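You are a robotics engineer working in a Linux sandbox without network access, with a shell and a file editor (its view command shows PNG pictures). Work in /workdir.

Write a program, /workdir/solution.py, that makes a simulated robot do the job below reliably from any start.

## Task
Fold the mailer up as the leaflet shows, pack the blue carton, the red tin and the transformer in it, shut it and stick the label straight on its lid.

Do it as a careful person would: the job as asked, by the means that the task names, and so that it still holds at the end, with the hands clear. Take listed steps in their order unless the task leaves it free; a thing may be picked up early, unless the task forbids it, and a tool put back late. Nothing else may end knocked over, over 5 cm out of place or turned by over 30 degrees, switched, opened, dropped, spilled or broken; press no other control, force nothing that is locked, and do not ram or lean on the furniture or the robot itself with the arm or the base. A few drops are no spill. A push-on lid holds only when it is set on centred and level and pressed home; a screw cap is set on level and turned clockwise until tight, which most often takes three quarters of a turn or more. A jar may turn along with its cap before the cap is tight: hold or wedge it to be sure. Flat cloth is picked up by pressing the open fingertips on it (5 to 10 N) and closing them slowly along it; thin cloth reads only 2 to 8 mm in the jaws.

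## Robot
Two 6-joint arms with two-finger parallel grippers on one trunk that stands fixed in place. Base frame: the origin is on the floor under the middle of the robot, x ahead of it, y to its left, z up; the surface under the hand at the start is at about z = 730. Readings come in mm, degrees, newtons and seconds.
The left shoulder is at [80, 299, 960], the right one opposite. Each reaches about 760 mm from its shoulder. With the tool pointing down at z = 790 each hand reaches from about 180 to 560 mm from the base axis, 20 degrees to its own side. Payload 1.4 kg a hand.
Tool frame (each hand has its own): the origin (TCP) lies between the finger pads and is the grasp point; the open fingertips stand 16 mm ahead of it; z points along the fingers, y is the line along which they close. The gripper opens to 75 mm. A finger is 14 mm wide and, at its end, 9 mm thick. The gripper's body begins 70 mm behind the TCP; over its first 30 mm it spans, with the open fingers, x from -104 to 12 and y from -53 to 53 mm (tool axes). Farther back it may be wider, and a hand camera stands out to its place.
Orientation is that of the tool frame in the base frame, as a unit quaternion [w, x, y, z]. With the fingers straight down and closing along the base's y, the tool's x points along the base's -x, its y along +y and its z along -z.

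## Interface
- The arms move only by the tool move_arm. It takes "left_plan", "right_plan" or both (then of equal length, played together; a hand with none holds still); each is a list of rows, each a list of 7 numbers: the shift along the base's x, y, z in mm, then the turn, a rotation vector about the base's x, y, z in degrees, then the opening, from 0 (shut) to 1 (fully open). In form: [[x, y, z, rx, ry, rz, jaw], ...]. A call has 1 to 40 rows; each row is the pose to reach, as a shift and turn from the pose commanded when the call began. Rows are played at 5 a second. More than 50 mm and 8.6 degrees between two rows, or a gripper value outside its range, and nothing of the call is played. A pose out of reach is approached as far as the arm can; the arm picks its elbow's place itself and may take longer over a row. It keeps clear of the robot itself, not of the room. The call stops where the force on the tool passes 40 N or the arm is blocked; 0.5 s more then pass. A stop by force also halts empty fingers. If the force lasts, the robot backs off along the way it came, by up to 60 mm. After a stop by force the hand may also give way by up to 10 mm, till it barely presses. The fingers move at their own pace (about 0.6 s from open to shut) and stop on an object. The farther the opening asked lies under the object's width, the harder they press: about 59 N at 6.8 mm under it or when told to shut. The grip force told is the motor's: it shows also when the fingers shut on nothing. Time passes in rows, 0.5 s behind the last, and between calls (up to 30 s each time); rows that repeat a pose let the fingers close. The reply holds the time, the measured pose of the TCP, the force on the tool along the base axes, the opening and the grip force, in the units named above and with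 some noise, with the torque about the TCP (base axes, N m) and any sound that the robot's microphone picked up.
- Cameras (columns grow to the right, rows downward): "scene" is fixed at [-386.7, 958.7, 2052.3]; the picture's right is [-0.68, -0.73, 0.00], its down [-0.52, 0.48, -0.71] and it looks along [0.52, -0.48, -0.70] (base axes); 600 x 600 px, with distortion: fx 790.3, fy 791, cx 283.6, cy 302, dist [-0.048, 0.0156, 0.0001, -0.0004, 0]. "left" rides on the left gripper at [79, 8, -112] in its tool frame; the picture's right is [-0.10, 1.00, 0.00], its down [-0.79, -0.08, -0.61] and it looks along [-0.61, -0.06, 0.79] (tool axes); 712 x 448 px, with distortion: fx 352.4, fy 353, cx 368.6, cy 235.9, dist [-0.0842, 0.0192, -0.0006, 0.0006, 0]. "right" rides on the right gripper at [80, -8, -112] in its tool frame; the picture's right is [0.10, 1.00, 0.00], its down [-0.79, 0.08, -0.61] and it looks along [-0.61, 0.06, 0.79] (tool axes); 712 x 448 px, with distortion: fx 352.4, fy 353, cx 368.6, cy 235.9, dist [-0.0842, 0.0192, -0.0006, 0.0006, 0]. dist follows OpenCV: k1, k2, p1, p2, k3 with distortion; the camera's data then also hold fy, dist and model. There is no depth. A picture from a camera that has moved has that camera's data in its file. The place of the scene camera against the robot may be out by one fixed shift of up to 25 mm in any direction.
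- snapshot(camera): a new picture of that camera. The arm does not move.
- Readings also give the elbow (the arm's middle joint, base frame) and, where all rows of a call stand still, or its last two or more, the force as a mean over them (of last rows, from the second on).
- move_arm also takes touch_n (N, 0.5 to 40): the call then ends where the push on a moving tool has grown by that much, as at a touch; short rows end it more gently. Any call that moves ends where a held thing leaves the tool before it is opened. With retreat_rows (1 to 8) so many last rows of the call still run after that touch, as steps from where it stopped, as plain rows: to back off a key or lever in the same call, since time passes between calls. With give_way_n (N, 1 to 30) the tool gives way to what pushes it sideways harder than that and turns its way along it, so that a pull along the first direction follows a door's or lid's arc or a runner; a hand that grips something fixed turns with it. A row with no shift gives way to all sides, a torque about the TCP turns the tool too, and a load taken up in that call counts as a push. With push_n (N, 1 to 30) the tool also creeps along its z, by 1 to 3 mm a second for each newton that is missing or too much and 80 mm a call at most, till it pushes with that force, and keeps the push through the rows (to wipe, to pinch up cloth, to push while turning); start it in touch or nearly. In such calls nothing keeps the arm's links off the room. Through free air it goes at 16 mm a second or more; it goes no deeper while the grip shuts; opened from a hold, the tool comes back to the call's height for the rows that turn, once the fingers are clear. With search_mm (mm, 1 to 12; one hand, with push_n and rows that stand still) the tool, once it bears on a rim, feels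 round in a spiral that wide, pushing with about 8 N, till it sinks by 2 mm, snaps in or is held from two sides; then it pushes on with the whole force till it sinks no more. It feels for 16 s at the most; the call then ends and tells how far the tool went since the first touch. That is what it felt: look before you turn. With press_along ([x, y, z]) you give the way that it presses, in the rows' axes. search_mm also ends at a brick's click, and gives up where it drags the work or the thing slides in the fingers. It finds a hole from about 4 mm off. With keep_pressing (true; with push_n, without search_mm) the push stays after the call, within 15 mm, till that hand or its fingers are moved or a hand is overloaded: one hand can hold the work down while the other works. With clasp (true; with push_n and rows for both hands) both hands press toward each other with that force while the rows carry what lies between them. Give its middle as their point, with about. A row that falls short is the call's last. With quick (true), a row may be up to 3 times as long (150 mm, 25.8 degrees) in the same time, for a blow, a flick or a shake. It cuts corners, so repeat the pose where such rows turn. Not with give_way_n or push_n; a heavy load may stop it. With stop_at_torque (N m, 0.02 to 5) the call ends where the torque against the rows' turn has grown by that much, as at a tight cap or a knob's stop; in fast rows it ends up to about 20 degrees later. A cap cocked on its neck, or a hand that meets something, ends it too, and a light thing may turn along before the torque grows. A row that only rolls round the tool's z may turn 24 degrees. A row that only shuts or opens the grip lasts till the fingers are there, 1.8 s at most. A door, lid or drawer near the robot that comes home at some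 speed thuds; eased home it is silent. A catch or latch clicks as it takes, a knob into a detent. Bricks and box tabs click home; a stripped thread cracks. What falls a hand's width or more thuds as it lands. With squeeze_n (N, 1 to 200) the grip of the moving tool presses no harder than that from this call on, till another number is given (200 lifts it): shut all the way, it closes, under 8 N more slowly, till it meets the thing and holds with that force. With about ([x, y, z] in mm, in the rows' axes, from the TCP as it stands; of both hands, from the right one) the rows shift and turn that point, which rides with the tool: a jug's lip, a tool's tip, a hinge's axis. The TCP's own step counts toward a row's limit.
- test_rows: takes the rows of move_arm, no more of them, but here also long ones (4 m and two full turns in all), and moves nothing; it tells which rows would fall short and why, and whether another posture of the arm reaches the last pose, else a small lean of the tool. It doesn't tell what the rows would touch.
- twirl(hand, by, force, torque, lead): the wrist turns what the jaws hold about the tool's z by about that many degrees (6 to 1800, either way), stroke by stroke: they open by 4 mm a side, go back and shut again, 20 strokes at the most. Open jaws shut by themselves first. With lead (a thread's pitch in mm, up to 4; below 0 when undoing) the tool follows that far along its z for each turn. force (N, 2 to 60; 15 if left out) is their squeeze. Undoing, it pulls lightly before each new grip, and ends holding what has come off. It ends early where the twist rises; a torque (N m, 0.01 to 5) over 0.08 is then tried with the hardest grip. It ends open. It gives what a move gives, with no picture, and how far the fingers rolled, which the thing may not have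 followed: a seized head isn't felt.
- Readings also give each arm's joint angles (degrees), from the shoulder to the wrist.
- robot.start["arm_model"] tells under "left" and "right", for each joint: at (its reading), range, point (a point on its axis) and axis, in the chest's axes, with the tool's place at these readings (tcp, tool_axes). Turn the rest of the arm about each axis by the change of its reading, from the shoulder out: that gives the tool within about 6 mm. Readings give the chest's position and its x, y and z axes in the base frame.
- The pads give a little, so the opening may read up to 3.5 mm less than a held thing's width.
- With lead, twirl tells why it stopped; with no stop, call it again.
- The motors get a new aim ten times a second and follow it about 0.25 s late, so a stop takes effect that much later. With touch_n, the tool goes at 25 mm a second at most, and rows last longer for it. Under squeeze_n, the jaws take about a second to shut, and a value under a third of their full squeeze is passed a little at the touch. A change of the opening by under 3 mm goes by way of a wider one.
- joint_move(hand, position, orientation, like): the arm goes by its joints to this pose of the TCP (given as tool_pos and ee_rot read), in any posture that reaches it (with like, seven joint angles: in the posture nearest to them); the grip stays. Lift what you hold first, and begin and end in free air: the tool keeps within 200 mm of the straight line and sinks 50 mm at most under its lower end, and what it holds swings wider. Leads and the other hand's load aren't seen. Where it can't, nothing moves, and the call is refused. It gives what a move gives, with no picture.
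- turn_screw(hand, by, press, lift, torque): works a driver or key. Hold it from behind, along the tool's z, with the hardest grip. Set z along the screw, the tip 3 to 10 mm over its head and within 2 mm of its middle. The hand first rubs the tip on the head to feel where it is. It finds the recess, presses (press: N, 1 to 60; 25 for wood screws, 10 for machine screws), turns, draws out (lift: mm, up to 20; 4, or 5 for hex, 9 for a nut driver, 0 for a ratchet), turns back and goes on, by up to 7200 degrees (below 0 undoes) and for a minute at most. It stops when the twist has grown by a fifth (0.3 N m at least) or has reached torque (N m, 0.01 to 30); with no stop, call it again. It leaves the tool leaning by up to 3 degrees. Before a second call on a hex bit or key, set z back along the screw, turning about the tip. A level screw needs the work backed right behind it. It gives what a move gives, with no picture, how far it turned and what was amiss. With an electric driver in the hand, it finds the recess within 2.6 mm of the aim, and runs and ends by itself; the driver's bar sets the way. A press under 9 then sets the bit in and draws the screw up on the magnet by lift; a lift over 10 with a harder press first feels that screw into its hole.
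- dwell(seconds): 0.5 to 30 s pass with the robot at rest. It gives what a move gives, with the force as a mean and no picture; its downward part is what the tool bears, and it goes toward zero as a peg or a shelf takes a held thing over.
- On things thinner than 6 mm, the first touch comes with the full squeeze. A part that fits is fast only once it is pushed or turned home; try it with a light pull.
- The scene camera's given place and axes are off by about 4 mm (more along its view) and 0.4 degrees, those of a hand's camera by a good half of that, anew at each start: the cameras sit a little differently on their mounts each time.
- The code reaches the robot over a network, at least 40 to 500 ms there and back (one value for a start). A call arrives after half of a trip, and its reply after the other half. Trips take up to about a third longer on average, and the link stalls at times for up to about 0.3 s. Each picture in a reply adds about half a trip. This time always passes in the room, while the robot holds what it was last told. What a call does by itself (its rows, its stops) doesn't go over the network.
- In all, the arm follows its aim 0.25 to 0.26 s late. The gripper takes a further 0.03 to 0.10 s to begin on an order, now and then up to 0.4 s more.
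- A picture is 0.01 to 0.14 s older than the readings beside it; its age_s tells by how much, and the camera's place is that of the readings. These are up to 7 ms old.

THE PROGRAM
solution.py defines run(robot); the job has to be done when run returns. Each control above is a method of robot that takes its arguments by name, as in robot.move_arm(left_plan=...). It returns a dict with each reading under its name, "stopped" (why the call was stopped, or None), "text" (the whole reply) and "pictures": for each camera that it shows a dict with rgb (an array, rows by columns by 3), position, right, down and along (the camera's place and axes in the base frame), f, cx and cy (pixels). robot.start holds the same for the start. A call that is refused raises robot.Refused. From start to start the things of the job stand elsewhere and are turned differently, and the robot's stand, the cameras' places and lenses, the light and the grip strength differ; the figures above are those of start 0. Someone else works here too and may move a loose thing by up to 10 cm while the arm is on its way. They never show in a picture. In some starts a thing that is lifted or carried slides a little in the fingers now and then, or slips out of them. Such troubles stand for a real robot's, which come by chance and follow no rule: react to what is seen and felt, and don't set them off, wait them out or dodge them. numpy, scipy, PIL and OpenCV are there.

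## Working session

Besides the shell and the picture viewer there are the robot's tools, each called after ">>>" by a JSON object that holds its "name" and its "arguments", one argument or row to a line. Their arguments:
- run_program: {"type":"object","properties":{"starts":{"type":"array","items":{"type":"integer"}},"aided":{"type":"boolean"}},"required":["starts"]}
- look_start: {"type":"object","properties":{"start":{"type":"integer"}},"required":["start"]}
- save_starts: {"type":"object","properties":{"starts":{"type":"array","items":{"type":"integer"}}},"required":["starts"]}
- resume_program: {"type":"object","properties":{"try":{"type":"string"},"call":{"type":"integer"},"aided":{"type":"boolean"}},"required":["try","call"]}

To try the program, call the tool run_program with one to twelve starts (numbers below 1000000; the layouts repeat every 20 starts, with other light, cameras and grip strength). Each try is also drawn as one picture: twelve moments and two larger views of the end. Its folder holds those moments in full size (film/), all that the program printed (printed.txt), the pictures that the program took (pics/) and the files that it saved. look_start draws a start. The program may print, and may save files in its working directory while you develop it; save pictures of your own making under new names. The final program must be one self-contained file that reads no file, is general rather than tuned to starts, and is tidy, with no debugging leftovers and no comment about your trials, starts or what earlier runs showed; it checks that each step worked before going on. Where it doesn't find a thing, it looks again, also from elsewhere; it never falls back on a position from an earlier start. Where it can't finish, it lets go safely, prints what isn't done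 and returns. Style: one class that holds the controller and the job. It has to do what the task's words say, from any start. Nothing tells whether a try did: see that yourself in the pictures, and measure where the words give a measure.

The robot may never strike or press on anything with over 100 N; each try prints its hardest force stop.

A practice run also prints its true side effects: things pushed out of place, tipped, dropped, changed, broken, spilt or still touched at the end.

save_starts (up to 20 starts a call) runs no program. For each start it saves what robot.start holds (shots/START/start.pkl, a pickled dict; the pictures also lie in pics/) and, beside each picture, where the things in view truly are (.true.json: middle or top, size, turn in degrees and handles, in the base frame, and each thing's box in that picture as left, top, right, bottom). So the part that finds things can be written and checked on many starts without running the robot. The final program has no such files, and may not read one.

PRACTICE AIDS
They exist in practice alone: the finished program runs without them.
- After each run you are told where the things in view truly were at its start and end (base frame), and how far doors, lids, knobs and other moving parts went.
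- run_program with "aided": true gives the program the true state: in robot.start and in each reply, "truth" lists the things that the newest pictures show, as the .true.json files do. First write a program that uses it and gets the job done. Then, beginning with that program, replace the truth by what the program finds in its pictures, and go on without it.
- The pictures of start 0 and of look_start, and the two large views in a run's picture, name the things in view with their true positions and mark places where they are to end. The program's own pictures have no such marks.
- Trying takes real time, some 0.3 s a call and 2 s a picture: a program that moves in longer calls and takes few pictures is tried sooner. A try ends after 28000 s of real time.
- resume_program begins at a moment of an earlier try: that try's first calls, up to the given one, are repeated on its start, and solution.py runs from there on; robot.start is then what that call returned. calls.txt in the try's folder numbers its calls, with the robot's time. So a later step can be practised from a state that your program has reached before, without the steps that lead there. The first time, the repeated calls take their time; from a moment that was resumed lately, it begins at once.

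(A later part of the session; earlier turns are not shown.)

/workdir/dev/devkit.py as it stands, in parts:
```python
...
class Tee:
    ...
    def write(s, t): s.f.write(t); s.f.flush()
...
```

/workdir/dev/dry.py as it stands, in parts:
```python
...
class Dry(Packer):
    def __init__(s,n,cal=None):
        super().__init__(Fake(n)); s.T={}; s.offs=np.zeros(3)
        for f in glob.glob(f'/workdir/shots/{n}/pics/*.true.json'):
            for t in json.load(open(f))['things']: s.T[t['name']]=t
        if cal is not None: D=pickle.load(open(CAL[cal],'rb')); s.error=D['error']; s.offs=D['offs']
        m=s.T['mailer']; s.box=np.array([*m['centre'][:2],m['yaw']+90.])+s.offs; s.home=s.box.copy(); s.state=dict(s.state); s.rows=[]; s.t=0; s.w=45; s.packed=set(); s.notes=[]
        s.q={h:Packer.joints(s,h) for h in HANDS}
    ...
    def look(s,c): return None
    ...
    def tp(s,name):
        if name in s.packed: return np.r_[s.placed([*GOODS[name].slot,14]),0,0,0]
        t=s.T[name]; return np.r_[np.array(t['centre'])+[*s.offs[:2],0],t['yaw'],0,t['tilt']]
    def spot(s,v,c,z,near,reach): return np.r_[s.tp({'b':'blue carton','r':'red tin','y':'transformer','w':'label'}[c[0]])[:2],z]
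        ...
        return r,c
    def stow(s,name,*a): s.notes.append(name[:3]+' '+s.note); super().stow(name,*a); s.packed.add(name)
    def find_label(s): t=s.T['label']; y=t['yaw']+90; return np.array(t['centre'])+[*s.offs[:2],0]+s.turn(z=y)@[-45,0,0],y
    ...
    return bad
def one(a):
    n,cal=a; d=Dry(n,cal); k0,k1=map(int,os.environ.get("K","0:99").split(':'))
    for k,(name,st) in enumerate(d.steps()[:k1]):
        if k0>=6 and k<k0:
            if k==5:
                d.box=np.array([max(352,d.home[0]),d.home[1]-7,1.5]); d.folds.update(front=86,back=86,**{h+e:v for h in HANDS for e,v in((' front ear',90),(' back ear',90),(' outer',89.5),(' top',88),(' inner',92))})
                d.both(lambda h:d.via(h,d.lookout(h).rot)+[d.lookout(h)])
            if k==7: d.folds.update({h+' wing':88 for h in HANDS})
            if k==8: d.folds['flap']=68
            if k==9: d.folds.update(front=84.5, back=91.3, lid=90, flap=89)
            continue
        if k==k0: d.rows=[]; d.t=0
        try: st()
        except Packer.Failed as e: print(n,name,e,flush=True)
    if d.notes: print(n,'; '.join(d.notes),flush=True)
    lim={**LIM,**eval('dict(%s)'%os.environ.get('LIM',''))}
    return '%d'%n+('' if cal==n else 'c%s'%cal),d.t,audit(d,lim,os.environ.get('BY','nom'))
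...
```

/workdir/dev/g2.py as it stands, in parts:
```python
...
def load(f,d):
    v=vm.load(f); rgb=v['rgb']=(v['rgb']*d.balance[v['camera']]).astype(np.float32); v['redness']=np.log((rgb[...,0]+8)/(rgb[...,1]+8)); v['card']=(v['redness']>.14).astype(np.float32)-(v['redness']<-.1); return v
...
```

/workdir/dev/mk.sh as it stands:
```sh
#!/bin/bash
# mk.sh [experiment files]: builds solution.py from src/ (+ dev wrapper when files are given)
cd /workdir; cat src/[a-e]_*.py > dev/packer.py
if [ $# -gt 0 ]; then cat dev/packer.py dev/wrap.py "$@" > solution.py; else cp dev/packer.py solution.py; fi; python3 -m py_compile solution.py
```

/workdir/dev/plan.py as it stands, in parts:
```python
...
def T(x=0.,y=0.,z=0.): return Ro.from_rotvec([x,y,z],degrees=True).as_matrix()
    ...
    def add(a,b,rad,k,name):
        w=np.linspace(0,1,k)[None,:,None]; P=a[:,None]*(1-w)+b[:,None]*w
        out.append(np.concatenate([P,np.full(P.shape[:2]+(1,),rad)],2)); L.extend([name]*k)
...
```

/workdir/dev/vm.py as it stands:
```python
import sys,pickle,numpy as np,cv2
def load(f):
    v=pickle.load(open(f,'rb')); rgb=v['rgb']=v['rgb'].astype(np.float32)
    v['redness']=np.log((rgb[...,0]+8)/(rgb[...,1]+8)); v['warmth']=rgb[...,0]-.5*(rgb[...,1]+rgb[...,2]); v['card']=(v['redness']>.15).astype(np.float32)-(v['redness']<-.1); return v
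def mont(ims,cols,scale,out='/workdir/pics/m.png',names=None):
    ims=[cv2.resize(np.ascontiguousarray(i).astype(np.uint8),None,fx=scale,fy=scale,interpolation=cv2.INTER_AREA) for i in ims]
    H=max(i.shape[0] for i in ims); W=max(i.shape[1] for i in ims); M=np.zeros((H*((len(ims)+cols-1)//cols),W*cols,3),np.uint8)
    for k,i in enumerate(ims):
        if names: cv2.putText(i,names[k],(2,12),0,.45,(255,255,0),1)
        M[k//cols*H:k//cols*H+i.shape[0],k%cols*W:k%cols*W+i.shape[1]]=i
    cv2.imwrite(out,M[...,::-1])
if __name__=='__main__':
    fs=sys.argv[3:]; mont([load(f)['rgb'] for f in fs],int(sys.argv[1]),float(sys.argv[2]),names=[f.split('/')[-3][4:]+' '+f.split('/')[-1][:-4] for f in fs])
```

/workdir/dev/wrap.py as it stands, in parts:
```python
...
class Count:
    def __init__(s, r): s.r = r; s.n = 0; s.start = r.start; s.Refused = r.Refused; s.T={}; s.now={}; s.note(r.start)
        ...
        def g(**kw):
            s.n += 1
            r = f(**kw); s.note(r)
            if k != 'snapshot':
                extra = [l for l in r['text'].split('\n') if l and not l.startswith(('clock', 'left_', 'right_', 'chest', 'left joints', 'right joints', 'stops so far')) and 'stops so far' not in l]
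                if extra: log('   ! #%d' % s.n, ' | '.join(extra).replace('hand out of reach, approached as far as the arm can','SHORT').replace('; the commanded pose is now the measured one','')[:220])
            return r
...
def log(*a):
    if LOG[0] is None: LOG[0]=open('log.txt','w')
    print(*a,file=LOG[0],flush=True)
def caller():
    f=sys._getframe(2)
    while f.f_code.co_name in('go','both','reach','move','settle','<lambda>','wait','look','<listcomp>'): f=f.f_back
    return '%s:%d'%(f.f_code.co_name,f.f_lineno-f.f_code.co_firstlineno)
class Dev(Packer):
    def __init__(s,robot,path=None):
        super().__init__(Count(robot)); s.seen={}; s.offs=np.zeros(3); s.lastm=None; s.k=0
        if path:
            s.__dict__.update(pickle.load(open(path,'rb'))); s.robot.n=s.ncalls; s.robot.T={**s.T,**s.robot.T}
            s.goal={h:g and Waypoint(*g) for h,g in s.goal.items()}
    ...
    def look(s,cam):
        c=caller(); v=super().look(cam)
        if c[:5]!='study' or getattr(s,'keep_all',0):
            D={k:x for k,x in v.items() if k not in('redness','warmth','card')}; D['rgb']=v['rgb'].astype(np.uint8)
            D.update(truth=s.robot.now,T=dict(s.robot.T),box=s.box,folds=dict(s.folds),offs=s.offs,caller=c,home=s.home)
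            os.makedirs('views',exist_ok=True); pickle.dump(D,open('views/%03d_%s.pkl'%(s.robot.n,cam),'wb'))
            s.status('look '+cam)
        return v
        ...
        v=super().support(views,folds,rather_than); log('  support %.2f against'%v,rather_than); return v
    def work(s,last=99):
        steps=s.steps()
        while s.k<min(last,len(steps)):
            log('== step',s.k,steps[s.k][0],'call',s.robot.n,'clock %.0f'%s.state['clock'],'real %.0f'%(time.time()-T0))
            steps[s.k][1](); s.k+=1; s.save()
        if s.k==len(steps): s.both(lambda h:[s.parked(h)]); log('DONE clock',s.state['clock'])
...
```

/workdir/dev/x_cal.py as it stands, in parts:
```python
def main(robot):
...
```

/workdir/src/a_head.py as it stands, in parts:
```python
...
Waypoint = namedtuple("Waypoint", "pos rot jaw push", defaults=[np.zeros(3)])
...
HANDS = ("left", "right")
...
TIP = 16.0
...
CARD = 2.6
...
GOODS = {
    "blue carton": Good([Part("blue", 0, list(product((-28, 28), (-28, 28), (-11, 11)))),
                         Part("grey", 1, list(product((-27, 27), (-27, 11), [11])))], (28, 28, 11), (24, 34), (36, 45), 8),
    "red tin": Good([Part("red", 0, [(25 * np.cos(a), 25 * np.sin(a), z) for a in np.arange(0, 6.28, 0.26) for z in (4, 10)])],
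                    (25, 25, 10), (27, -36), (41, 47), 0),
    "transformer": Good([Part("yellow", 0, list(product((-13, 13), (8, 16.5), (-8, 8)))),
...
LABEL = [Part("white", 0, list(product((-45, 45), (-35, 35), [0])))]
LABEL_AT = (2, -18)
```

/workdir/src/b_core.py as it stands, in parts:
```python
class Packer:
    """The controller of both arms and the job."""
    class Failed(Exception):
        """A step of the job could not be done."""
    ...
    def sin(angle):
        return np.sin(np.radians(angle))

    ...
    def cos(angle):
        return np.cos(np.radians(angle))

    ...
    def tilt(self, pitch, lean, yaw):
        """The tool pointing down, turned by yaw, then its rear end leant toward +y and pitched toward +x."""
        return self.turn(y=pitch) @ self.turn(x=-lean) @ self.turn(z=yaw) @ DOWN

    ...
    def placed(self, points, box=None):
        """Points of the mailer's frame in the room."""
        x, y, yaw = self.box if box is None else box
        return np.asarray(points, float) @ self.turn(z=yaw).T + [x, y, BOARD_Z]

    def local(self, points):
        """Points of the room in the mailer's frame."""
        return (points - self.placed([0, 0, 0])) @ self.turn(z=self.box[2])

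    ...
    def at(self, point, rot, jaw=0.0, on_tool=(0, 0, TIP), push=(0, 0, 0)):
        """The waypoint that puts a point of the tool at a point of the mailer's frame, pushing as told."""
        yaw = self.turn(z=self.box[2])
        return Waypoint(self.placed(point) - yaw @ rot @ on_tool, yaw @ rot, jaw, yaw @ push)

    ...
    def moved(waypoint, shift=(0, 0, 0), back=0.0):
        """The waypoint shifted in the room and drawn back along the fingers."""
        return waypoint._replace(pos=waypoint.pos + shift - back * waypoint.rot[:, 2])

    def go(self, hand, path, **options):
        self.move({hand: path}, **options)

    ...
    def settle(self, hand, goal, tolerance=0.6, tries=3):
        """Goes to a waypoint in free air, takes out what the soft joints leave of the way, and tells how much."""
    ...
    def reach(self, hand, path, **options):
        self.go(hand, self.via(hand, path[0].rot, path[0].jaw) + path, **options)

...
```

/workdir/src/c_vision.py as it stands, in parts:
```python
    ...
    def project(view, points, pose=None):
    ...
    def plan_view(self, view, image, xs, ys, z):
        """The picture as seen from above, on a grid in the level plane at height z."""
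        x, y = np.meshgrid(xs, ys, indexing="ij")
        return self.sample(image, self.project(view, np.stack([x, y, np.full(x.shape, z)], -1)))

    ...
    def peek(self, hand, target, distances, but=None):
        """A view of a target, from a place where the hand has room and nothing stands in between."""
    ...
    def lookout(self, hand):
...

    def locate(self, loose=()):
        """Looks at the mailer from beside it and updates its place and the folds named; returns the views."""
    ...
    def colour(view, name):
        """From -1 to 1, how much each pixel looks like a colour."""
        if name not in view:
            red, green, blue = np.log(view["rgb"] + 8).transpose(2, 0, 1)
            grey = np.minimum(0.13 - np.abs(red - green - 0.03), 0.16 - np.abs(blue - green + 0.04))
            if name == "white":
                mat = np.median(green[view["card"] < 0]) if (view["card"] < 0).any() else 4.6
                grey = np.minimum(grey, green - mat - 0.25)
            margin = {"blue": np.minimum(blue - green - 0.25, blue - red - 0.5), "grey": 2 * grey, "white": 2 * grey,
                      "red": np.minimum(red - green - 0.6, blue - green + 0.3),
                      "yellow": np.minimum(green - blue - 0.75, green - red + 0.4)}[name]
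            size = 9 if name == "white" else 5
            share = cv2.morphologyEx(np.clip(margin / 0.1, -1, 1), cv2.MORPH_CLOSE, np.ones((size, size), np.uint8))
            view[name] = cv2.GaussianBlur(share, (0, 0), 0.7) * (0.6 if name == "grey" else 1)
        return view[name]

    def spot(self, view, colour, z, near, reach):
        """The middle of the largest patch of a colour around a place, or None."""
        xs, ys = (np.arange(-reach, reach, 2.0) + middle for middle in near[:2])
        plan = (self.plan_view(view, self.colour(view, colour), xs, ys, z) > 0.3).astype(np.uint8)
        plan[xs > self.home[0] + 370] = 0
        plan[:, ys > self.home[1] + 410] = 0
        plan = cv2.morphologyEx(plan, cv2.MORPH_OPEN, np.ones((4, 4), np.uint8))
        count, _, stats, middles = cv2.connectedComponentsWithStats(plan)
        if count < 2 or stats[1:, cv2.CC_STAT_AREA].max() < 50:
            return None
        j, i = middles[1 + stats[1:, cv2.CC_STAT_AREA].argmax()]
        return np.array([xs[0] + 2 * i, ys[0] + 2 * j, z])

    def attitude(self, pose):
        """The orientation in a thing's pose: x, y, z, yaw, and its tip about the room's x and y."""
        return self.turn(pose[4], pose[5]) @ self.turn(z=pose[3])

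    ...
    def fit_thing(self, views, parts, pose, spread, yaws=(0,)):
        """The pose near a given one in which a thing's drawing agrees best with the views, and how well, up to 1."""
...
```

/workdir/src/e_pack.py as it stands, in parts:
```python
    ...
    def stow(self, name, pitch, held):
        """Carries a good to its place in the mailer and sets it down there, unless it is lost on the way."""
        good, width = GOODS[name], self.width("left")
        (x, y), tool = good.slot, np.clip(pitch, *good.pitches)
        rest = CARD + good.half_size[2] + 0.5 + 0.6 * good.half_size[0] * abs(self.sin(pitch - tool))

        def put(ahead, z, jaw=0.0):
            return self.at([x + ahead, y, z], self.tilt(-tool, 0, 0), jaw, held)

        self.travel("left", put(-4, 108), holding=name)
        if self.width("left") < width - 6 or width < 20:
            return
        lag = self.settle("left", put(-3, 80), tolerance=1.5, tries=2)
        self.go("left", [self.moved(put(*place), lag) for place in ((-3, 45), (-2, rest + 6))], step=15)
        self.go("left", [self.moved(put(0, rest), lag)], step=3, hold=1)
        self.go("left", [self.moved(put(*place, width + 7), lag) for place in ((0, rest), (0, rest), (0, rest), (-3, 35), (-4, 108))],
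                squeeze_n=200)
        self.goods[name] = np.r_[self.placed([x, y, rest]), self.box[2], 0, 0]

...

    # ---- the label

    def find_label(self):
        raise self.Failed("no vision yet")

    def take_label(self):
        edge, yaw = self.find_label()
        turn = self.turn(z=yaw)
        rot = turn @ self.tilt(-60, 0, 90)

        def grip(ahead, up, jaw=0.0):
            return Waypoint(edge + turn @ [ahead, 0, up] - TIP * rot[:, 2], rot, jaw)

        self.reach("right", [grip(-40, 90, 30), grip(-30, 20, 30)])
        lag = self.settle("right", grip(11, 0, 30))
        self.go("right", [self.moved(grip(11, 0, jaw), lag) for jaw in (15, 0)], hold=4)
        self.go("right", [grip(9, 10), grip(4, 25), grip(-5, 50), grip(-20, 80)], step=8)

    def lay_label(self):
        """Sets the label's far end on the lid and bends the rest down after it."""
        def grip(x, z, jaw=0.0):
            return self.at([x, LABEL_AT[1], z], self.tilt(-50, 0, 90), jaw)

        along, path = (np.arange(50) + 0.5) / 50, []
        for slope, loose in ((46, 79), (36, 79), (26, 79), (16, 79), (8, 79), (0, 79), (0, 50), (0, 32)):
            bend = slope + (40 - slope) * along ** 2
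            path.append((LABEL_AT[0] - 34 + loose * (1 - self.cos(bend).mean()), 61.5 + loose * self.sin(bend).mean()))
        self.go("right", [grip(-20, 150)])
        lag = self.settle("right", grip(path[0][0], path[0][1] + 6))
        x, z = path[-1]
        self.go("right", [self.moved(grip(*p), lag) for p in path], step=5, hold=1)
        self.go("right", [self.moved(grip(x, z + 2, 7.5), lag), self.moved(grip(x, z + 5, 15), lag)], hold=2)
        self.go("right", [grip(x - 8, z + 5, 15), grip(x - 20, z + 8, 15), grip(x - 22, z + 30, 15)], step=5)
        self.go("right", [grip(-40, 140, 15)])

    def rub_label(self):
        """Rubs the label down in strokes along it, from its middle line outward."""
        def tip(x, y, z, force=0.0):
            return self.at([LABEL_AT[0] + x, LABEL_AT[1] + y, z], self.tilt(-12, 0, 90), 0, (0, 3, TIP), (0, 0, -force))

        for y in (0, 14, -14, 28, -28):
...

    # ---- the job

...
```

View /workdir/pics/m.png

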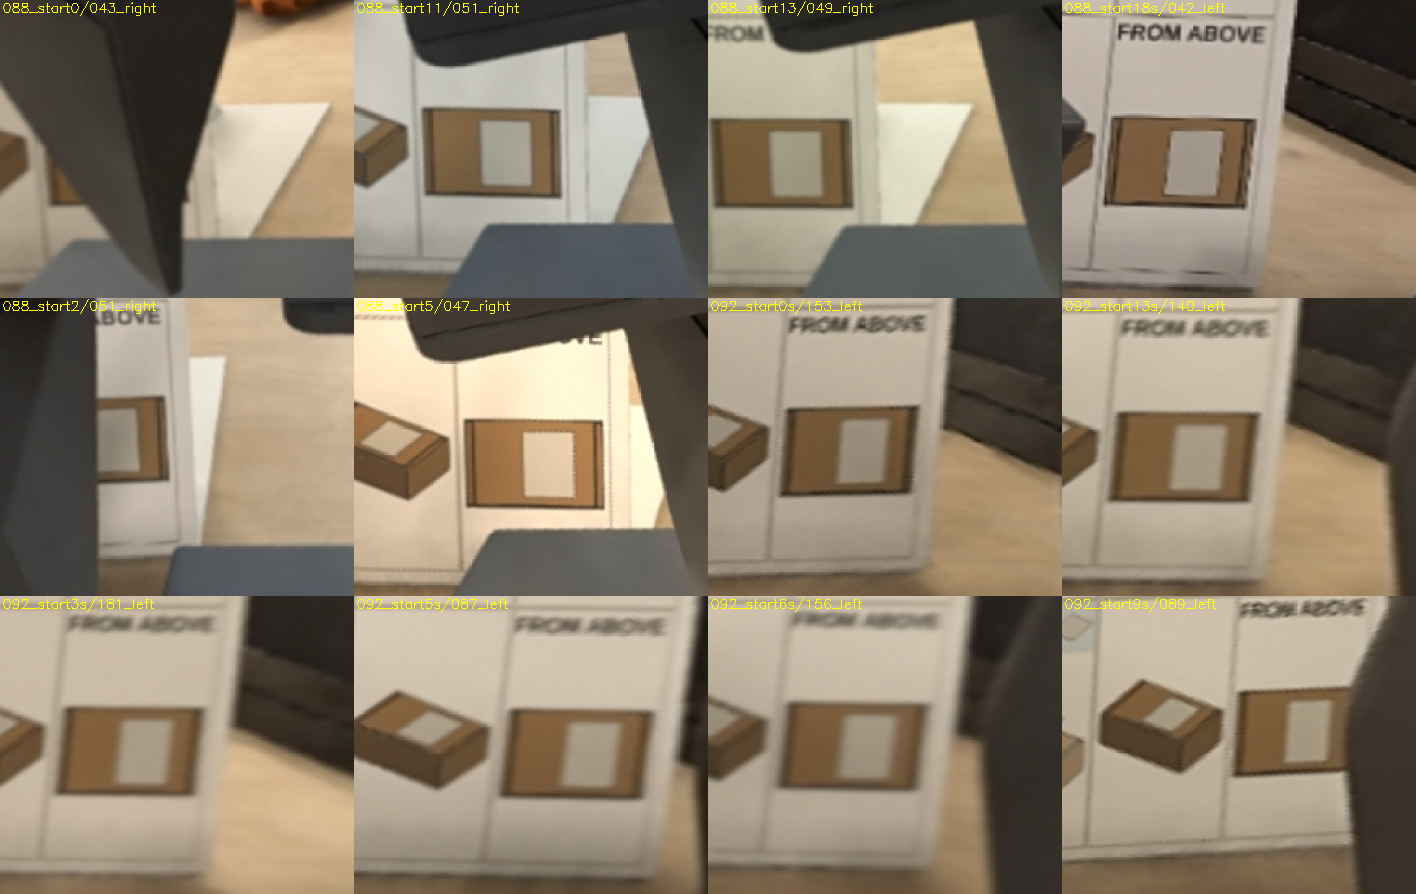

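```bash
cd /workdir; python3 - <<'E'
p='src/e_pack.py'; s=open(p).read()
s=s.replace('''        """Carries a good to its place in the mailer and sets it down there, unless it is lost on the way."""
        good, width = GOODS[name], self.width("left")
        (x, y), tool = good.slot, np.clip(pitch, *good.pitches)
        rest = CARD + good.half_size[2] + 0.5 + 0.6 * good.half_size[0] * abs(self.sin(pitch - tool))
''','''        """Sets a good down in its place in the mailer, or beside it for a new grip where this one does not suit."""
        good, width = GOODS[name], self.width("left")
        (x, y), tool, rest = good.slot, np.clip(pitch, *good.pitches), CARD
        if abs(pitch - tool) > 13:
            others = [self.local(pose[:3])[:2] for other, pose in self.goods.items() if other != name]
            x, y = max(((20, 225), (120, 240), (20, 300)), key=lambda spot: min(110, *np.linalg.norm(np.subtract(others, spot), axis=1)))
            tool, rest = np.clip(pitch, 15, 47), 0
        rest += good.half_size[2] + 0.5 + 0.6 * good.half_size[0] * abs(self.sin(pitch - tool))
''')
a=s.index('    # ---- the label'); b=s.index('    # ---- the job')
s=s[:a]+'''    # ---- the label

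    def find_label(self):
        """The label's pose on its feeder, and the view that shows it."""
        for x, y in ((170, -275), (120, -220), (200, -320), (170, -275)):
            place = self.placed([x, y, 75], self.home)
            view = self.peek("right", place, (220, 260))
            place = self.spot(view, "white", place[2], place, 110)
            if place is not None:
                pose, quality = self.fit_thing([view], LABEL, np.r_[place, self.home[2], 0, 0], (4, 4, 0.3, 4, 0, 0))
                if quality > 0.5:
                    return pose, view
        raise self.Failed("the label was not found")

    def label_posture(self, pitch):
        """Jaws above and below the label, with the wrist swung to the right."""
        return self.tilt(-pitch, 0, 90) @ self.turn(y=-SWING)

    def take_label(self):
        """Pinches the label's overhanging end and peels it off."""
        def grip(ahead, up, jaw=0.0):
            turn = self.turn(z=pose[3])
            rot = turn @ self.label_posture(60)
            return Waypoint(pose[:3] + turn @ [ahead - 45, 0, up] - TIP * rot[:, 2], rot, jaw)

        pose, view = self.find_label()
        self.go("right", [grip(-50, 100, 30), grip(-35, 45, 30)], hold=1)
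        self.look("right")
        self.go("right", [grip(-25, 12, 30)])
        lag = self.settle("right", grip(11, 0, 30))
        self.go("right", [self.moved(grip(11, 0, jaw), lag) for jaw in (15, 0)], hold=4)
        self.go("right", [grip(9, 10), grip(4, 25), grip(-5, 50), grip(-20, 80)], step=8)

    def lay_label(self):
        """Sets the label's far end on the lid and bends the rest down after it."""
        def grip(x, z, jaw=0.0):
            return self.at([x, LABEL_AT[1], z], self.label_posture(50), jaw)

        along, path = (np.arange(50) + 0.5) / 50, []
        for slope, loose in ((46, 79), (36, 79), (26, 79), (16, 79), (8, 79), (0, 79), (0, 50), (0, 35)):
            bend = slope + (40 - slope) * along ** 2
            path.append((LABEL_AT[0] - 34 + loose * (1 - self.cos(bend).mean()), 61.5 + loose * self.sin(bend).mean()))
        self.go("right", [grip(-20, 160)], hold=1)
        self.look("left"), self.look("right")
        lag = self.settle("right", grip(path[0][0], path[0][1] + 6))
        x, z = path[-1]
        self.go("right", [self.moved(grip(*p), lag) for p in path], step=5, hold=1)
        self.go("right", [self.moved(grip(x, z + 2, 7.5), lag), self.moved(grip(x, z + 5, 15), lag)], hold=2)
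        self.go("right", [grip(x - 8, z + 5, 15), grip(x - 20, z + 8, 15), grip(x - 22, z + 30, 15)], step=5)
        self.go("right", [grip(-40, 140, 15), self.lookout("right")])

    def rub_label(self):
        """Rubs the label down in strokes along it, from its middle line outward."""
        def tip(x, y, z, force=0.0):
            return self.at([LABEL_AT[0] + x, LABEL_AT[1] + y, z], self.tilt(-10, 0, 0), 0, (7, 0, TIP), (0, 0, -force))

        self.reach("left", [tip(38, 0, 130)])
        for y in (0, 14, -14, 28, -28):
            self.go("left", [tip(38, y, 72), tip(38, y, 63), tip(38, y, 59.5, 5)], hold=1)
            self.go("left", [tip(-42, y, 59.5, 5), tip(-42, y, 72)], step=14)
        self.go("left", [tip(-20, 0, 130)])

    def stick_label(self):
        self.take_label()
        self.lay_label()
        self.look("left"), self.look("right")
        self.rub_label()
        self.locate()

'''+s[b:]
open(p,'w').write(s)
p='src/a_head.py'; s=open(p).read()
s=s.replace('LABEL_AT = (2, -18)\n','LABEL_AT = (2, -18)\nSWING = 25\n'); open(p,'w').write(s)
p='dev/dry.py'; s=open(p).read()
import re
s=re.sub(r"    def find_label\(s\).*\n","    def fit_thing(s,v,parts,pose,*a,**k): return np.r_[s.tp('label')[:3],s.T['label']['yaw']+90,0,0],1\n",s)
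s=s.replace("    def stow(s,name,*a): s.notes.append(name[:3]+' '+s.note); super().stow(name,*a); s.packed.add(name)","    def stow(s,name,*a): s.notes.append(name[:3]+' '+s.note); super().stow(name,*a); s.packed[name]=s.goods[name]")
s=s.replace("s.packed=set()","s.packed={}").replace("return np.r_[s.placed([*GOODS[name].slot,14]),0,0,0]","return s.packed[name]")
s=s.replace("def one(a):\n","def one(a):\n    exec(os.environ.get('SET',''),packer.__dict__)\n")
open(p,'w').write(s)
E
dev/mk.sh; for b in 0 15 25; do echo SWING $b; SET="SWING=$b" K=10:11 LIM="shelf=8,arm=-20,board=3,joint=1" python3 dev/dry.py 0 3 5 6 9 13 18c3 19c0 4c0 12c5 11c6 14c13 ; done;  K=7:10 LIM="shelf=8,arm=-20,board=3,joint=1" python3 dev/dry.py 0 3 5 6 9 13 18c3 19c0 4c0 12c5 11c6 14c13
```

```text
SWING 0
0 peek<find_label#12 r6
3 peek<find_label#12 r6
18 peek<find_label#12 r6
19 peek<find_label#12 r6
4 peek<find_label#12 r6
sim time 64
SWING 15
0 peek<find_label#12 r6
3 peek<find_label#12 r6
18 peek<find_label#12 r6
4 peek<find_label#12 r6
19 peek<find_label#12 r6
sim time 65
lay_label:15 r shelf body 5:8 6:-1 9:-2 12c5:8 11c6:-1
SWING 25
0 peek<find_label#12 r6
3 peek<find_label#12 r6
18 peek<find_label#12 r6
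4 peek<find_label#12 r6
19 peek<find_label#12 r6
sim time 65
lay_label:15 r shelf body 6:-6 9:-4 11c6:-6
sim time 69
fold_wings:20 l miss  0:-11 19c0:-10 4c0:-8
fold_wings:20 r miss  0:-11 19c0:-10 4c0:-8
```

```bash
cd /workdir; for b in 0 8; do echo SWING $b; SET="SWING=$b" K=10:11 LIM="shelf=14,arm=-10,board=3,joint=7,feeder=10" python3 dev/dry.py 0 3 5 6 9 13 18c3 19c0 4c0 12c5 11c6 14c13 | grep -v peek; done; grep "== step" runs/092_start9/log.txt | tail -1; python3 -c "
import pickle; D=pickle.load(open('runs/092_start9/step6.pkl','rb')); print(D['ncalls'],D['k'])"
```

```text
SWING 0
sim time 64
lay_label:15 r shelf body 9:12
SWING 8
sim time 65
lay_label:15 r shelf body 5:9 6:5 9:4 12c5:9 11c6:5
== step 5 the left wall call 145 clock 343 real 757
185 6
```

```bash
cd /workdir; python3 - <<'E'
p='src/e_pack.py'; s=open(p).read()
a=s.index('    def label_posture'); b=s.index('    def take_label')
s=s[:a]+s[b:]
s=s.replace("self.label_posture(60)","self.tilt(-60, 0, 90)").replace("self.label_posture(50)","self.tilt(-50, 0, 90)")
open(p,'w').write(s)
p='src/a_head.py'; s=open(p).read(); s=s.replace('SWING = 25\n',''); open(p,'w').write(s)
p='dev/wrap.py'; s=open(p).read()
s=s.replace("('go','both','reach','move','settle','<lambda>','wait','look','<listcomp>')","('go','both','reach','move','settle','<lambda>','wait','look','<listcomp>','travel','peek')")
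s=s.replace("    def work(s,last=99):","""    def fit_thing(s,views,parts,pose,*a,**k):
        x,q=super().fit_thing(views,parts,pose,*a,**k); name=next((n for n,g in GOODS.items() if g.parts is parts),'label'); t=s.robot.T.get(name)
        log('  fit',name[:4],s.local(x[:3]),x[3:],'q %.2f'%q,*(('err',x[:3]-t['centre']-[*s.offs[:2],0],'%.0f'%((x[3]-t['yaw']+45)%90-45)) if t else ()))
        return x,q
    def best(s,ch,f,enough=4.):
        ch=list(ch); r,c=Packer.best(ch,f,enough); who=sys._getframe(1).f_code.co_name; i=[x is c for x in ch].index(True)
        if who=='choose': log('  grasp h%d p%d%s r%.0f #%d'%(np.degrees(np.arctan2(c[0][1,0],c[0][0,0])),c[1],' roll'*(c[4]>1),r,i))
        elif r<enough or who=='travel' and i>0: log('  %s #%d r%.0f'%(who,i,r))
        return r,c
    def work(s,last=99):""")
s=s.replace("if k not in('redness','warmth','card')}","if k not in('redness','warmth','card','blue','red','yellow','grey','white')}")
open(p,'w').write(s)
E
cat > dev/res.sh <<'E'
#!/bin/bash
# res.sh RUN K [LAST]: build a resume program
cd /workdir; printf "def main(robot):\n    Dev(robot,'/workdir/runs/$1/step$2.pkl').work(${3:-99})\n" > dev/x_res.py; dev/mk.sh dev/x_res.py
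python3 -c "import pickle; print('call',pickle.load(open('runs/$1/step$2.pkl','rb'))['ncalls'])"
E
chmod +x dev/res.sh; printf "def main(robot):\n    Dev(robot).work()\n" > dev/x_all.py; dev/res.sh 092_start9 6
```

```text
call 185
```

>>> {"name": "resume_program", "arguments": {
  "try": "092_start9",
  "call": 185,
  "aided": true
}}

```text
start 9: the program ran to its end; ended at 470 s after 3 calls; force stops 0; side effects: none; picture: runs/093_start9/film.png
truly, at the start (base frame, mm): mailer middle [324.0, 65.0, 742.0], turned -90.0 degrees; blue carton middle [545.0, 303.0, 752.0], turned 91.0 degrees; mailer inside top [328.0, 65.0, 744.0], turned -90.0 degrees; red tin middle [370.0, 329.0, 751.0], turned -144.0 degrees; transformer middle [545.0, 369.0, 752.0], turned 177.0 degrees; label middle [492.0, -210.0, 816.0], turned -90.0 degrees; mailer right front ear middle [237.0, -51.0, 742.0], turned to -0.0 degrees (shut 90.0, open 0.0); mailer right outer wall middle [324.0, -58.0, 742.0], turned to 0.0 degrees (shut 90.0, open 0.0); mailer right wall top middle [324.0, -90.0, 742.0], turned to -0.0 degrees (shut 90.0, open 0.0); mailer right inner wall middle [324.0, -122.0, 742.0], turned to -0.0 degrees (shut 90.0, open 0.0); mailer left inner wall middle [324.0, 252.0, 742.0], turned to -0.0 degrees (shut 90.0, open 0.0); mailer front wall middle [236.0, 65.0, 742.0], turned to 0.0 degrees (shut 90.0, open 0.0); mailer left wall top middle [324.0, 220.0, 742.0], turned to -0.0 degrees (shut 90.0, open 0.0); mailer right back ear middle [411.0, -51.0, 742.0], turned to 0.0 degrees (shut 90.0, open 0.0); mailer left outer wall middle [324.0, 187.0, 742.0], turned to 0.0 degrees (shut 90.0, open 0.0); packing board middle [394.0, 65.0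, 735.0], turned -90.0 degrees
truly, at the end (base frame, mm): mailer middle [350.0, 60.0, 742.0], turned -88.0 degrees; blue carton middle [545.0, 303.0, 752.0], turned 91.0 degrees; mailer inside top [354.0, 60.0, 744.0], turned -88.0 degrees; red tin middle [370.0, 329.0, 751.0], turned -141.0 degrees; transformer middle [545.0, 369.0, 752.0], turned 177.0 degrees; label middle [492.0, -210.0, 816.0], turned -90.0 degrees; mailer left wall top middle [346.0, 150.0, 800.0], turned to 93.5 degrees (shut 90.0, open 0.0); mailer left lid wing middle [414.0, 166.0, 859.0], turned to -1.2 degrees (shut 90.0, open 0.0); mailer left inner wall middle [346.0, 146.0, 772.0], turned to 85.8 degrees (shut 90.0, open 0.0); mailer left front ear middle [312.0, 148.0, 772.0], turned to 89.5 degrees (shut 90.0, open 0.0); mailer left outer wall middle [346.0, 153.0, 772.0], turned to 89.5 degrees (shut 90.0, open 0.0); mailer left back ear middle [381.0, 151.0, 772.0], turned to 89.5 degrees (shut 90.0, open 0.0); mailer lid middle [418.0, 62.0, 858.0], turned to -0.6 degrees (shut 90.0, open 0.0); mailer front wall middle [289.0, 57.0, 771.0], turned to 86.4 degrees (shut 90.0, open 0.0); mailer tuck flap middle [424.0, 63.0, 940.0], turned to -0.0 degrees (shut 90.0, open 0.0); mailer back wall middle [411.0, 62.0, 772.0], turned to 85.9 degrees (shut 90.0, open 0.0)
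truly, parts that move: mailer right front ear turns from 90 (shut) to 0 (open) degrees: -0 at the start, -16.4 to 164.2 on the way, 89.5 at the end; mailer right outer wall turns from 90 (shut) to 0 (open) degrees: 0 at the start, 0 to 90.5 on the way, 89.5 at the end; mailer right wall top turns from 90 (shut) to 0 (open) degrees: -0 at the start, -0 to 98.8 on the way, 92.5 at the end; mailer right inner wall turns from 90 (shut) to 0 (open) degrees: -0 at the start, -0 to 112.3 on the way, 86.8 at the end; mailer left inner wall turns from 90 (shut) to 0 (open) degrees: -0 at the start, -0 to 102.4 on the way, 85.8 at the end; mailer front wall turns from 90 (shut) to 0 (open) degrees: 0 at the start, 0 to 143.9 on the way, 86.4 at the end; mailer left wall top turns from 90 (shut) to 0 (open) degrees: -0 at the start, -0 to 97.6 on the way, 93.5 at the end; mailer right back ear turns from 90 (shut) to 0 (open) degrees: 0 at the start, -0.3 to 154 on the way, 89.5 at the end
```

```bash
cd /workdir; cat runs/093_start9/log.txt; tail -5 runs/093_start9/calls.txt | cut -c1-200
```

```text
FAILED KeyError('left') __init__:101 < __init__:1567 < main:1647 < run:1640
ain(robot)
         ~~~~^^^^^^^
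  File "solution.py", line 1647, in main
    Dev(robot,'/workdir/runs/092_start9/step6.pkl').work(99)
    ~~~^^^^^^^^^^^^^^^^^^^^^^^^^^^^^^^^^^^^^^^^^^^^
  File "solution.py", line 1567, in __init__
    super().__init__(Count(robot)); s.seen={}; s.offs=np.zeros(3); s.lastm=None; s.k=0
    ~~~~~~~~~~~~~~~~^^^^^^^^^^^^^^
  File "solution.py", line 101, in __init__
    self.balance = {h: self.white_balance(robot.start["pictures"][h]["rgb"]) for h in HANDS} | {"scene": np.ones(3)}
                                          ~~~~~~~~~~~~~~~~~~~~~~~^^^
KeyError: 'left'

real 813 s
184 468.0 s move_arm
185 469.1 s dwell
186 469.2 s snapshot
187 469.4 s snapshot
188 469.6 s snapshot
```

```bash
cd /workdir; python3 - <<'E'
p='dev/wrap.py'; s=open(p).read()
s=s.replace("""        super().__init__(Count(robot)); s.seen={}""","""        c=Count(robot)
        if path: c.start={**c.start,'pictures':{h:{'rgb':np.ones((9,9,3))+np.arange(9)[:,None,None]} for h in HANDS}}
        super().__init__(c); s.seen={}""")
open(p,'w').write(s)
E
sed -i "s/Dev(robot,'\/workdir\/runs\/\$1\/step\$2.pkl').work(/d=Dev(robot,'\/workdir\/runs\/\$1\/step\$2.pkl'); d.k>1 and d.locate(); d.work(/" dev/res.sh; dev/res.sh 092_start9 6; cat dev/x_res.py
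```

```text
call 185
def main(robot):
    d=Dev(robot,'/workdir/runs/092_start9/step6.pkl'); d.k>1 and d.locate(); d.work(99)
```

>>> {"name": "resume_program", "arguments": {
  "try": "092_start9",
  "call": 185,
  "aided": true
}}

```text
start 9: the program ran to its end; ended at 521 s after 39 calls; force stops 0; side effects: none; picture: runs/094_start9/film.png
truly, at the start (base frame, mm): mailer middle [324.0, 65.0, 742.0], turned -90.0 degrees; blue carton middle [545.0, 303.0, 752.0], turned 91.0 degrees; mailer inside top [328.0, 65.0, 744.0], turned -90.0 degrees; red tin middle [370.0, 329.0, 751.0], turned -144.0 degrees; transformer middle [545.0, 369.0, 752.0], turned 177.0 degrees; label middle [492.0, -210.0, 816.0], turned -90.0 degrees; mailer right front ear middle [237.0, -51.0, 742.0], turned to -0.0 degrees (shut 90.0, open 0.0); mailer right outer wall middle [324.0, -58.0, 742.0], turned to 0.0 degrees (shut 90.0, open 0.0); mailer right wall top middle [324.0, -90.0, 742.0], turned to -0.0 degrees (shut 90.0, open 0.0); mailer right inner wall middle [324.0, -122.0, 742.0], turned to -0.0 degrees (shut 90.0, open 0.0); mailer left inner wall middle [324.0, 252.0, 742.0], turned to -0.0 degrees (shut 90.0, open 0.0); mailer front wall middle [236.0, 65.0, 742.0], turned to 0.0 degrees (shut 90.0, open 0.0); mailer left wall top middle [324.0, 220.0, 742.0], turned to -0.0 degrees (shut 90.0, open 0.0); mailer right back ear middle [411.0, -51.0, 742.0], turned to 0.0 degrees (shut 90.0, open 0.0); mailer left outer wall middle [324.0, 187.0, 742.0], turned to 0.0 degrees (shut 90.0, open 0.0); packing board middle [394.0, 65.0, 735.0], turned -90.0 degrees
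truly, at the end (base frame, mm): mailer middle [350.0, 60.0, 742.0], turned -88.0 degrees; blue carton middle [545.0, 303.0, 752.0], turned 91.0 degrees; mailer inside top [354.0, 60.0, 744.0], turned -88.0 degrees; red tin middle [370.0, 329.0, 751.0], turned -141.0 degrees; transformer middle [545.0, 369.0, 752.0], turned 177.0 degrees; label middle [492.0, -210.0, 816.0], turned -90.0 degrees; mailer left front ear middle [312.0, 148.0, 772.0], turned to 89.5 degrees (shut 90.0, open 0.0); mailer left wall top middle [346.0, 150.0, 800.0], turned to 93.5 degrees (shut 90.0, open 0.0); mailer left outer wall middle [346.0, 153.0, 772.0], turned to 89.5 degrees (shut 90.0, open 0.0); mailer left inner wall middle [346.0, 146.0, 772.0], turned to 85.8 degrees (shut 90.0, open 0.0); mailer left lid wing middle [414.0, 166.0, 859.0], turned to -1.2 degrees (shut 90.0, open 0.0); mailer left back ear middle [381.0, 151.0, 772.0], turned to 89.5 degrees (shut 90.0, open 0.0); mailer front wall middle [289.0, 57.0, 771.0], turned to 86.4 degrees (shut 90.0, open 0.0); mailer lid middle [418.0, 62.0, 858.0], turned to -0.6 degrees (shut 90.0, open 0.0); mailer tuck flap middle [424.0, 63.0, 940.0], turned to -0.0 degrees (shut 90.0, open 0.0); mailer back wall middle [411.0, 62.0, 772.0], turned to 85.9 degrees (shut 90.0, open 0.0)
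truly, parts that move: mailer right front ear turns from 90 (shut) to 0 (open) degrees: -0 at the start, -0 to 89.5 on the way, 89.5 at the end; mailer right outer wall turns from 90 (shut) to 0 (open) degrees: 0 at the start, 0 to 89.5 on the way, 89.5 at the end; mailer right wall top turns from 90 (shut) to 0 (open) degrees: -0 at the start, -0 to 92.5 on the way, 92.5 at the end; mailer right inner wall turns from 90 (shut) to 0 (open) degrees: -0 at the start, -0 to 86.8 on the way, 86.8 at the end; mailer left inner wall turns from 90 (shut) to 0 (open) degrees: -0 at the start, -0 to 85.8 on the way, 85.8 at the end; mailer front wall turns from 90 (shut) to 0 (open) degrees: 0 at the start, 0 to 86.4 on the way, 86.4 at the end; mailer left wall top turns from 90 (shut) to 0 (open) degrees: -0 at the start, -0 to 93.5 on the way, 93.5 at the end; mailer right back ear turns from 90 (shut) to 0 (open) degrees: 0 at the start, 0 to 0 on the way, 0 at the end
```

```bash
cd /workdir; cut -c1-200 runs/094_start9/log.txt; python3 dev/vm.py 4 .5 $(ls runs/094_start9/views/*left.pkl | sed -n 2,9p)
```

```text
#186 locate:3 M(350,60,742) y2 t0 tR=92.5 iR=86.8 l e(-1,-1,1) F(-1,-1,-1) w74.7 r e(-1,1,1) F(-2,-1,-0) w74.5
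#187 look left
#188 look right
  located [355.5  59.6   2.2] err [ 0.4 -0.   0.5] n 382 
== step 6 packing the goods call 188 clock 474 real 9
#189 pack_goods:1 B=85.9 r e(-0,-1,1) F(1,-1,-0) w74.5
#190 pack_goods:3 l e(0,1,0) F(-3,-0,-1) w74.7
#191 look left
#192 find_good:7 l e(2,-1,-1) F(-4,0,-0) w74.7
#193 look left
#194 find_good:7 l e(-0,-1,-3) F(2,-1,0) w74.7
#195 look left
#196 find_good:7 l e(-1,-2,3) F(5,1,-1) w74.7
#197 look left
#198 find_good:7 l e(0,-0,3) F(3,0,0) w74.7
#199 look left
#200 find_good:7 l e(0,1,-1) F(-3,-0,-0) w74.7
#201 look left
#202 find_good:7 l e(-1,0,-1) F(-5,-1,-1) w74.7
#203 look left
#204 find_good:7 l e(-2,0,-1) F(1,-1,-0) w74.7
#205 look left
#206 find_good:7 l e(0,0,-1) F(-3,2,-0) w74.7
#207 look left
  travel #2 r9
#208 find_good:7 l e(-1,-0,-0) F(2,0,1) w74.7
#209 look left
#210 find_good:7 l e(-2,1,-2) F(-1,1,1) w74.7
#211 look left
#212 find_good:7 l e(-1,0,1) F(1,0,-0) w74.7
#213 look left
#214 find_good:7 l e(0,1,1) F(2,0,-0) w74.7
#215 look left
#216 find_good:7 l e(-2,-2,-2) F(2,0,1) w74.7
#217 look left
#218 find_good:7 l e(-2,-0,-1) F(-3,-0,-0) w74.7
#219 look left
#220 find_good:7 l e(-3,1,1) F(3,-0,0) w74.7
#221 look left
FAILED Failed('the transformer was not found') find_good:1336 < pack_goods:1430 < work:1638 < main:1649 < run:1642
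real 91 s
```

View /workdir/pics/m.png

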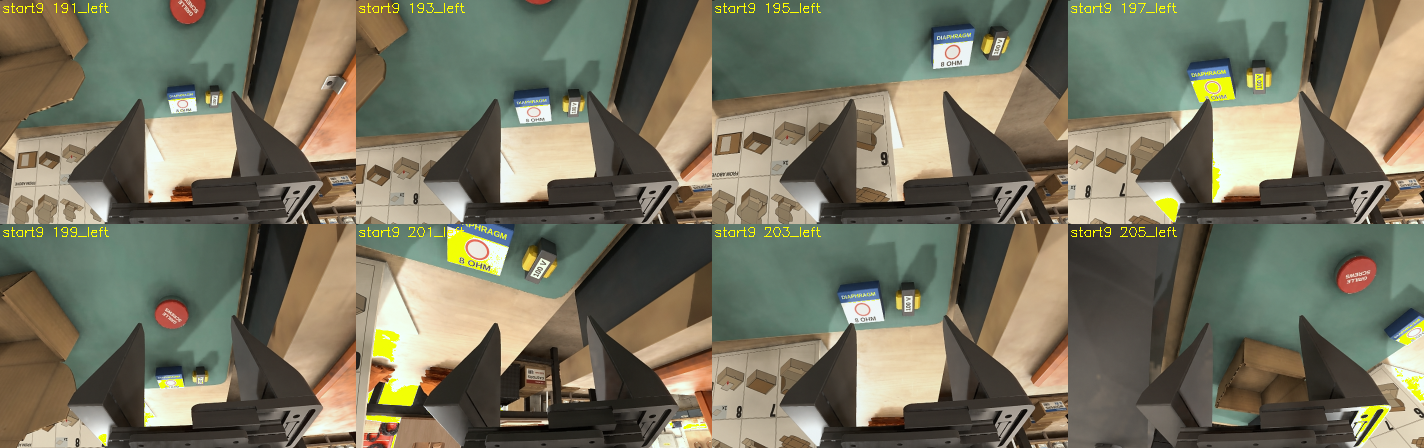

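```bash
cd /workdir; sed -i "s/D\['rgb'\]=v\['rgb'\].astype(np.uint8)/D['rgb']=np.clip(v['rgb'],0,255).astype(np.uint8)/" dev/wrap.py; cat > /tmp/t5.py <<'E'
import sys,glob; sys.path.insert(0,'/workdir/dev')
from dry import *
import vm,cv2
d=Dry(9); ims=[]
fs=['/workdir/runs/094_start9/views/%d_left.pkl'%k for k in (191,195,203)]+[sorted(glob.glob('/workdir/runs/088_start%d/views/*left.pkl'%n))[1] for n in (0,2,5,11,13,18)]
for f in fs:
    v=vm.load(f); d.box=d.home=v['home']
    if '088' in f: v['rgb']=(v['rgb']*Dry(int(f.split('start')[1].split('/')[0])).balance['left']).astype(np.float32)
    c=np.array(v['T']['transformer']['centre'])+[*v['offs'][:2],0]; xs=np.arange(40,-40,-.5)+c[0]; ys=np.arange(40,-40,-.5)+c[1]
    im=d.plan_view(v,v['rgb'],xs,ys,755); y=d.plan_view(v,d.colour(v,'yellow'),xs,ys,755)
    L=np.log(im+8); m=(L[...,1]-L[...,2])>np.percentile(L[...,1]-L[...,2],95)
    print(f[-28:],im[m].mean(0),'g-b %.2f g-r %.2f'%((L[...,1]-L[...,2])[m].mean(),(L[...,1]-L[...,0])[m].mean()),(y>.3).sum()/4,d.spot(v,'yellow',755,c,100))
    ims.append(np.vstack([np.clip(im,0,255),np.dstack([127+127*y]*3)]))
vm.mont(ims,9,1)
E
python3 /tmp/t5.py; python3 -c "
import pickle; D=pickle.load(open('runs/092_start9/step6.pkl','rb')); print(D['balance'])"
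```

```text
94_start9/views/191_left.pkl [179.2 154.5  56. ] g-b 1.02 g-r -0.15 264.25 [545. 369. 755.]
94_start9/views/195_left.pkl [179.5 153.8  49.3] g-b 1.10 g-r -0.16 495.5 [545. 369. 755.]
94_start9/views/203_left.pkl [181.4 156.9  55.6] g-b 1.04 g-r -0.15 304.0 [545. 369. 755.]
88_start0/views/036_left.pkl [121.9  95.8  14.5] g-b 1.54 g-r -0.23 840.5 [545. 369. 755.]
88_start2/views/044_left.pkl [86.1 67.1 10.2] g-b 1.42 g-r -0.22 905.5 [545. 369. 755.]
88_start5/views/040_left.pkl [104.5  82.   14. ] g-b 1.41 g-r -0.22 785.5 [545. 369. 755.]
8_start11/views/044_left.pkl [142.  112.8  20. ] g-b 1.48 g-r -0.22 616.5 [545. 369. 755.]
8_start13/views/042_left.pkl [nan nan nan] g-b nan g-r nan 0.0 [545. 369. 755.]
8_start18/views/044_left.pkl [109.6  85.9  18.4] g-b 1.30 g-r -0.23 605.25 [545. 369. 755.]
{'left': array([0.9526454 , 1.        , 1.03069089]), 'right': array([0.97918577, 1.        , 1.01353497]), 'scene': array([1., 1., 1.])}/tmp/t5.py:12: RuntimeWarning: Mean of empty slice.
  print(f[-28:],im[m].mean(0),'g-b %.2f g-r %.2f'%((L[...,1]-L[...,2])[m].mean(),(L[...,1]-L[...,0])[m].mean()),(y>.3).sum()/4,d.spot(v,'yellow',755,c,100))
numpy/_core/_methods.py:136: RuntimeWarning: invalid value encountered in divide
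  ret = um.true_divide(
numpy/_core/_methods.py:144: RuntimeWarning: invalid value encountered in divide
  ret = ret.dtype.type(ret / rcount)
```

View /workdir/pics/m.png

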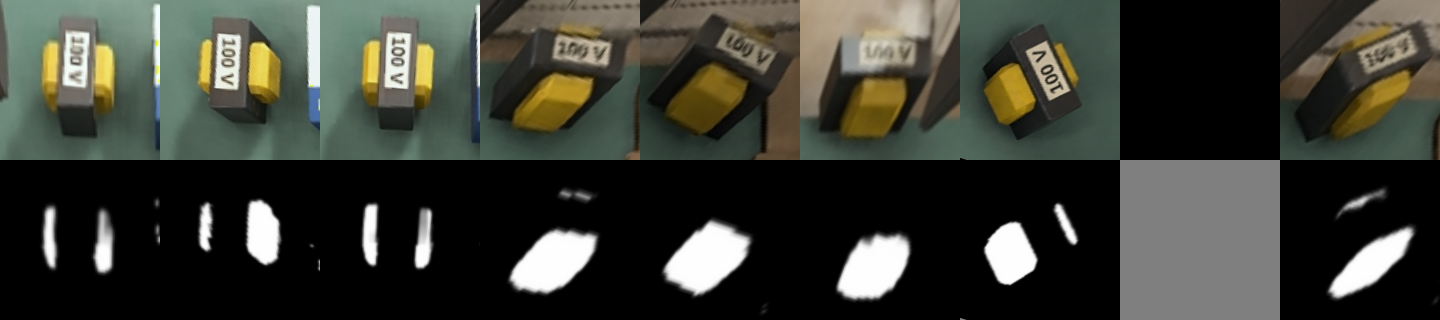

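```bash
cd /workdir; python3 - <<'E'
p='src/c_vision.py'; s=open(p).read()
s=s.replace('"yellow": np.minimum(green - blue - 0.75, green - red + 0.4)}[name]','"yellow": np.minimum(green - blue - 0.6, 3 * green - blue - 2 * red - 0.3)}[name]')
a=s.index("        plan = cv2.morphologyEx(plan, cv2.MORPH_OPEN"); b=s.index("    def attitude")
s=s[:a]+'''        plan = cv2.morphologyEx(plan, cv2.MORPH_OPEN, np.ones((2, 2), np.uint8))
        _, labels, _, middles = cv2.connectedComponentsWithStats(cv2.morphologyEx(plan, cv2.MORPH_CLOSE, np.ones((15, 15), np.uint8)))
        areas = np.bincount(labels.ravel(), plan.ravel())
        if areas.max() < 35:
            return None
        j, i = middles[areas.argmax()]
        return np.array([xs[0] + 2 * i, ys[0] + 2 * j, z])

'''+s[b:]
open(p,'w').write(s)
E
dev/mk.sh; cat > dev/g3.py <<'E'
import sys,glob,time; sys.path.insert(0,'/workdir/dev')
from dry import *
import vm
d=Dry(9)
def one(f):
    v=vm.load(f); n=int(f.split('start')[1].split('/')[0]); d.box=v['box']; d.home=v['home']; out=[]
    if '/088' in f: v['rgb']=(v['rgb']*Dry(n).balance[v['camera']]).astype(np.float32)
    for name,g in GOODS.items():
        t=v['T'][name]; p=np.array(t['centre'])+[*v['offs'][:2],0]; u=d.project(v,p); vis=30<u[0]<680 and 20<u[1]<185
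        x=Packer.spot(d,v,g.parts[0].colour,755,d.placed([150,200,0],d.home),300); e=None if x is None else int(np.linalg.norm((x-p)[:2]))
        out.append((name[:3],'ok' if e is not None and e<35 else 'none' if e is None and not vis else 'MISS' if e is None else 'FALSE',f[14:-4],None if x is None else d.local(x)[:2].astype(int).tolist(),e))
    return out
if __name__=='__main__':
    from multiprocessing import Pool
    from collections import Counter
    fs=[f for a in sys.argv[1:] for f in sorted(glob.glob('/workdir/runs/%s/views/*left.pkl'%a))]
    R=sum(Pool(2).map(one,fs),[]); print(Counter(r[:2] for r in R))
    for r in [r for r in R if r[1] in('MISS','FALSE')][:40]: print(*r)
E
python3 dev/g3.py '088*' '092*'
```

```text
Counter({('red', 'ok'): 49, ('tra', 'ok'): 44, ('blu', 'none'): 44, ('blu', 'ok'): 37, ('tra', 'none'): 37, ('red', 'none'): 32})
```

```bash
cd /workdir; dev/res.sh 092_start9 6
```

```text
call 185
```

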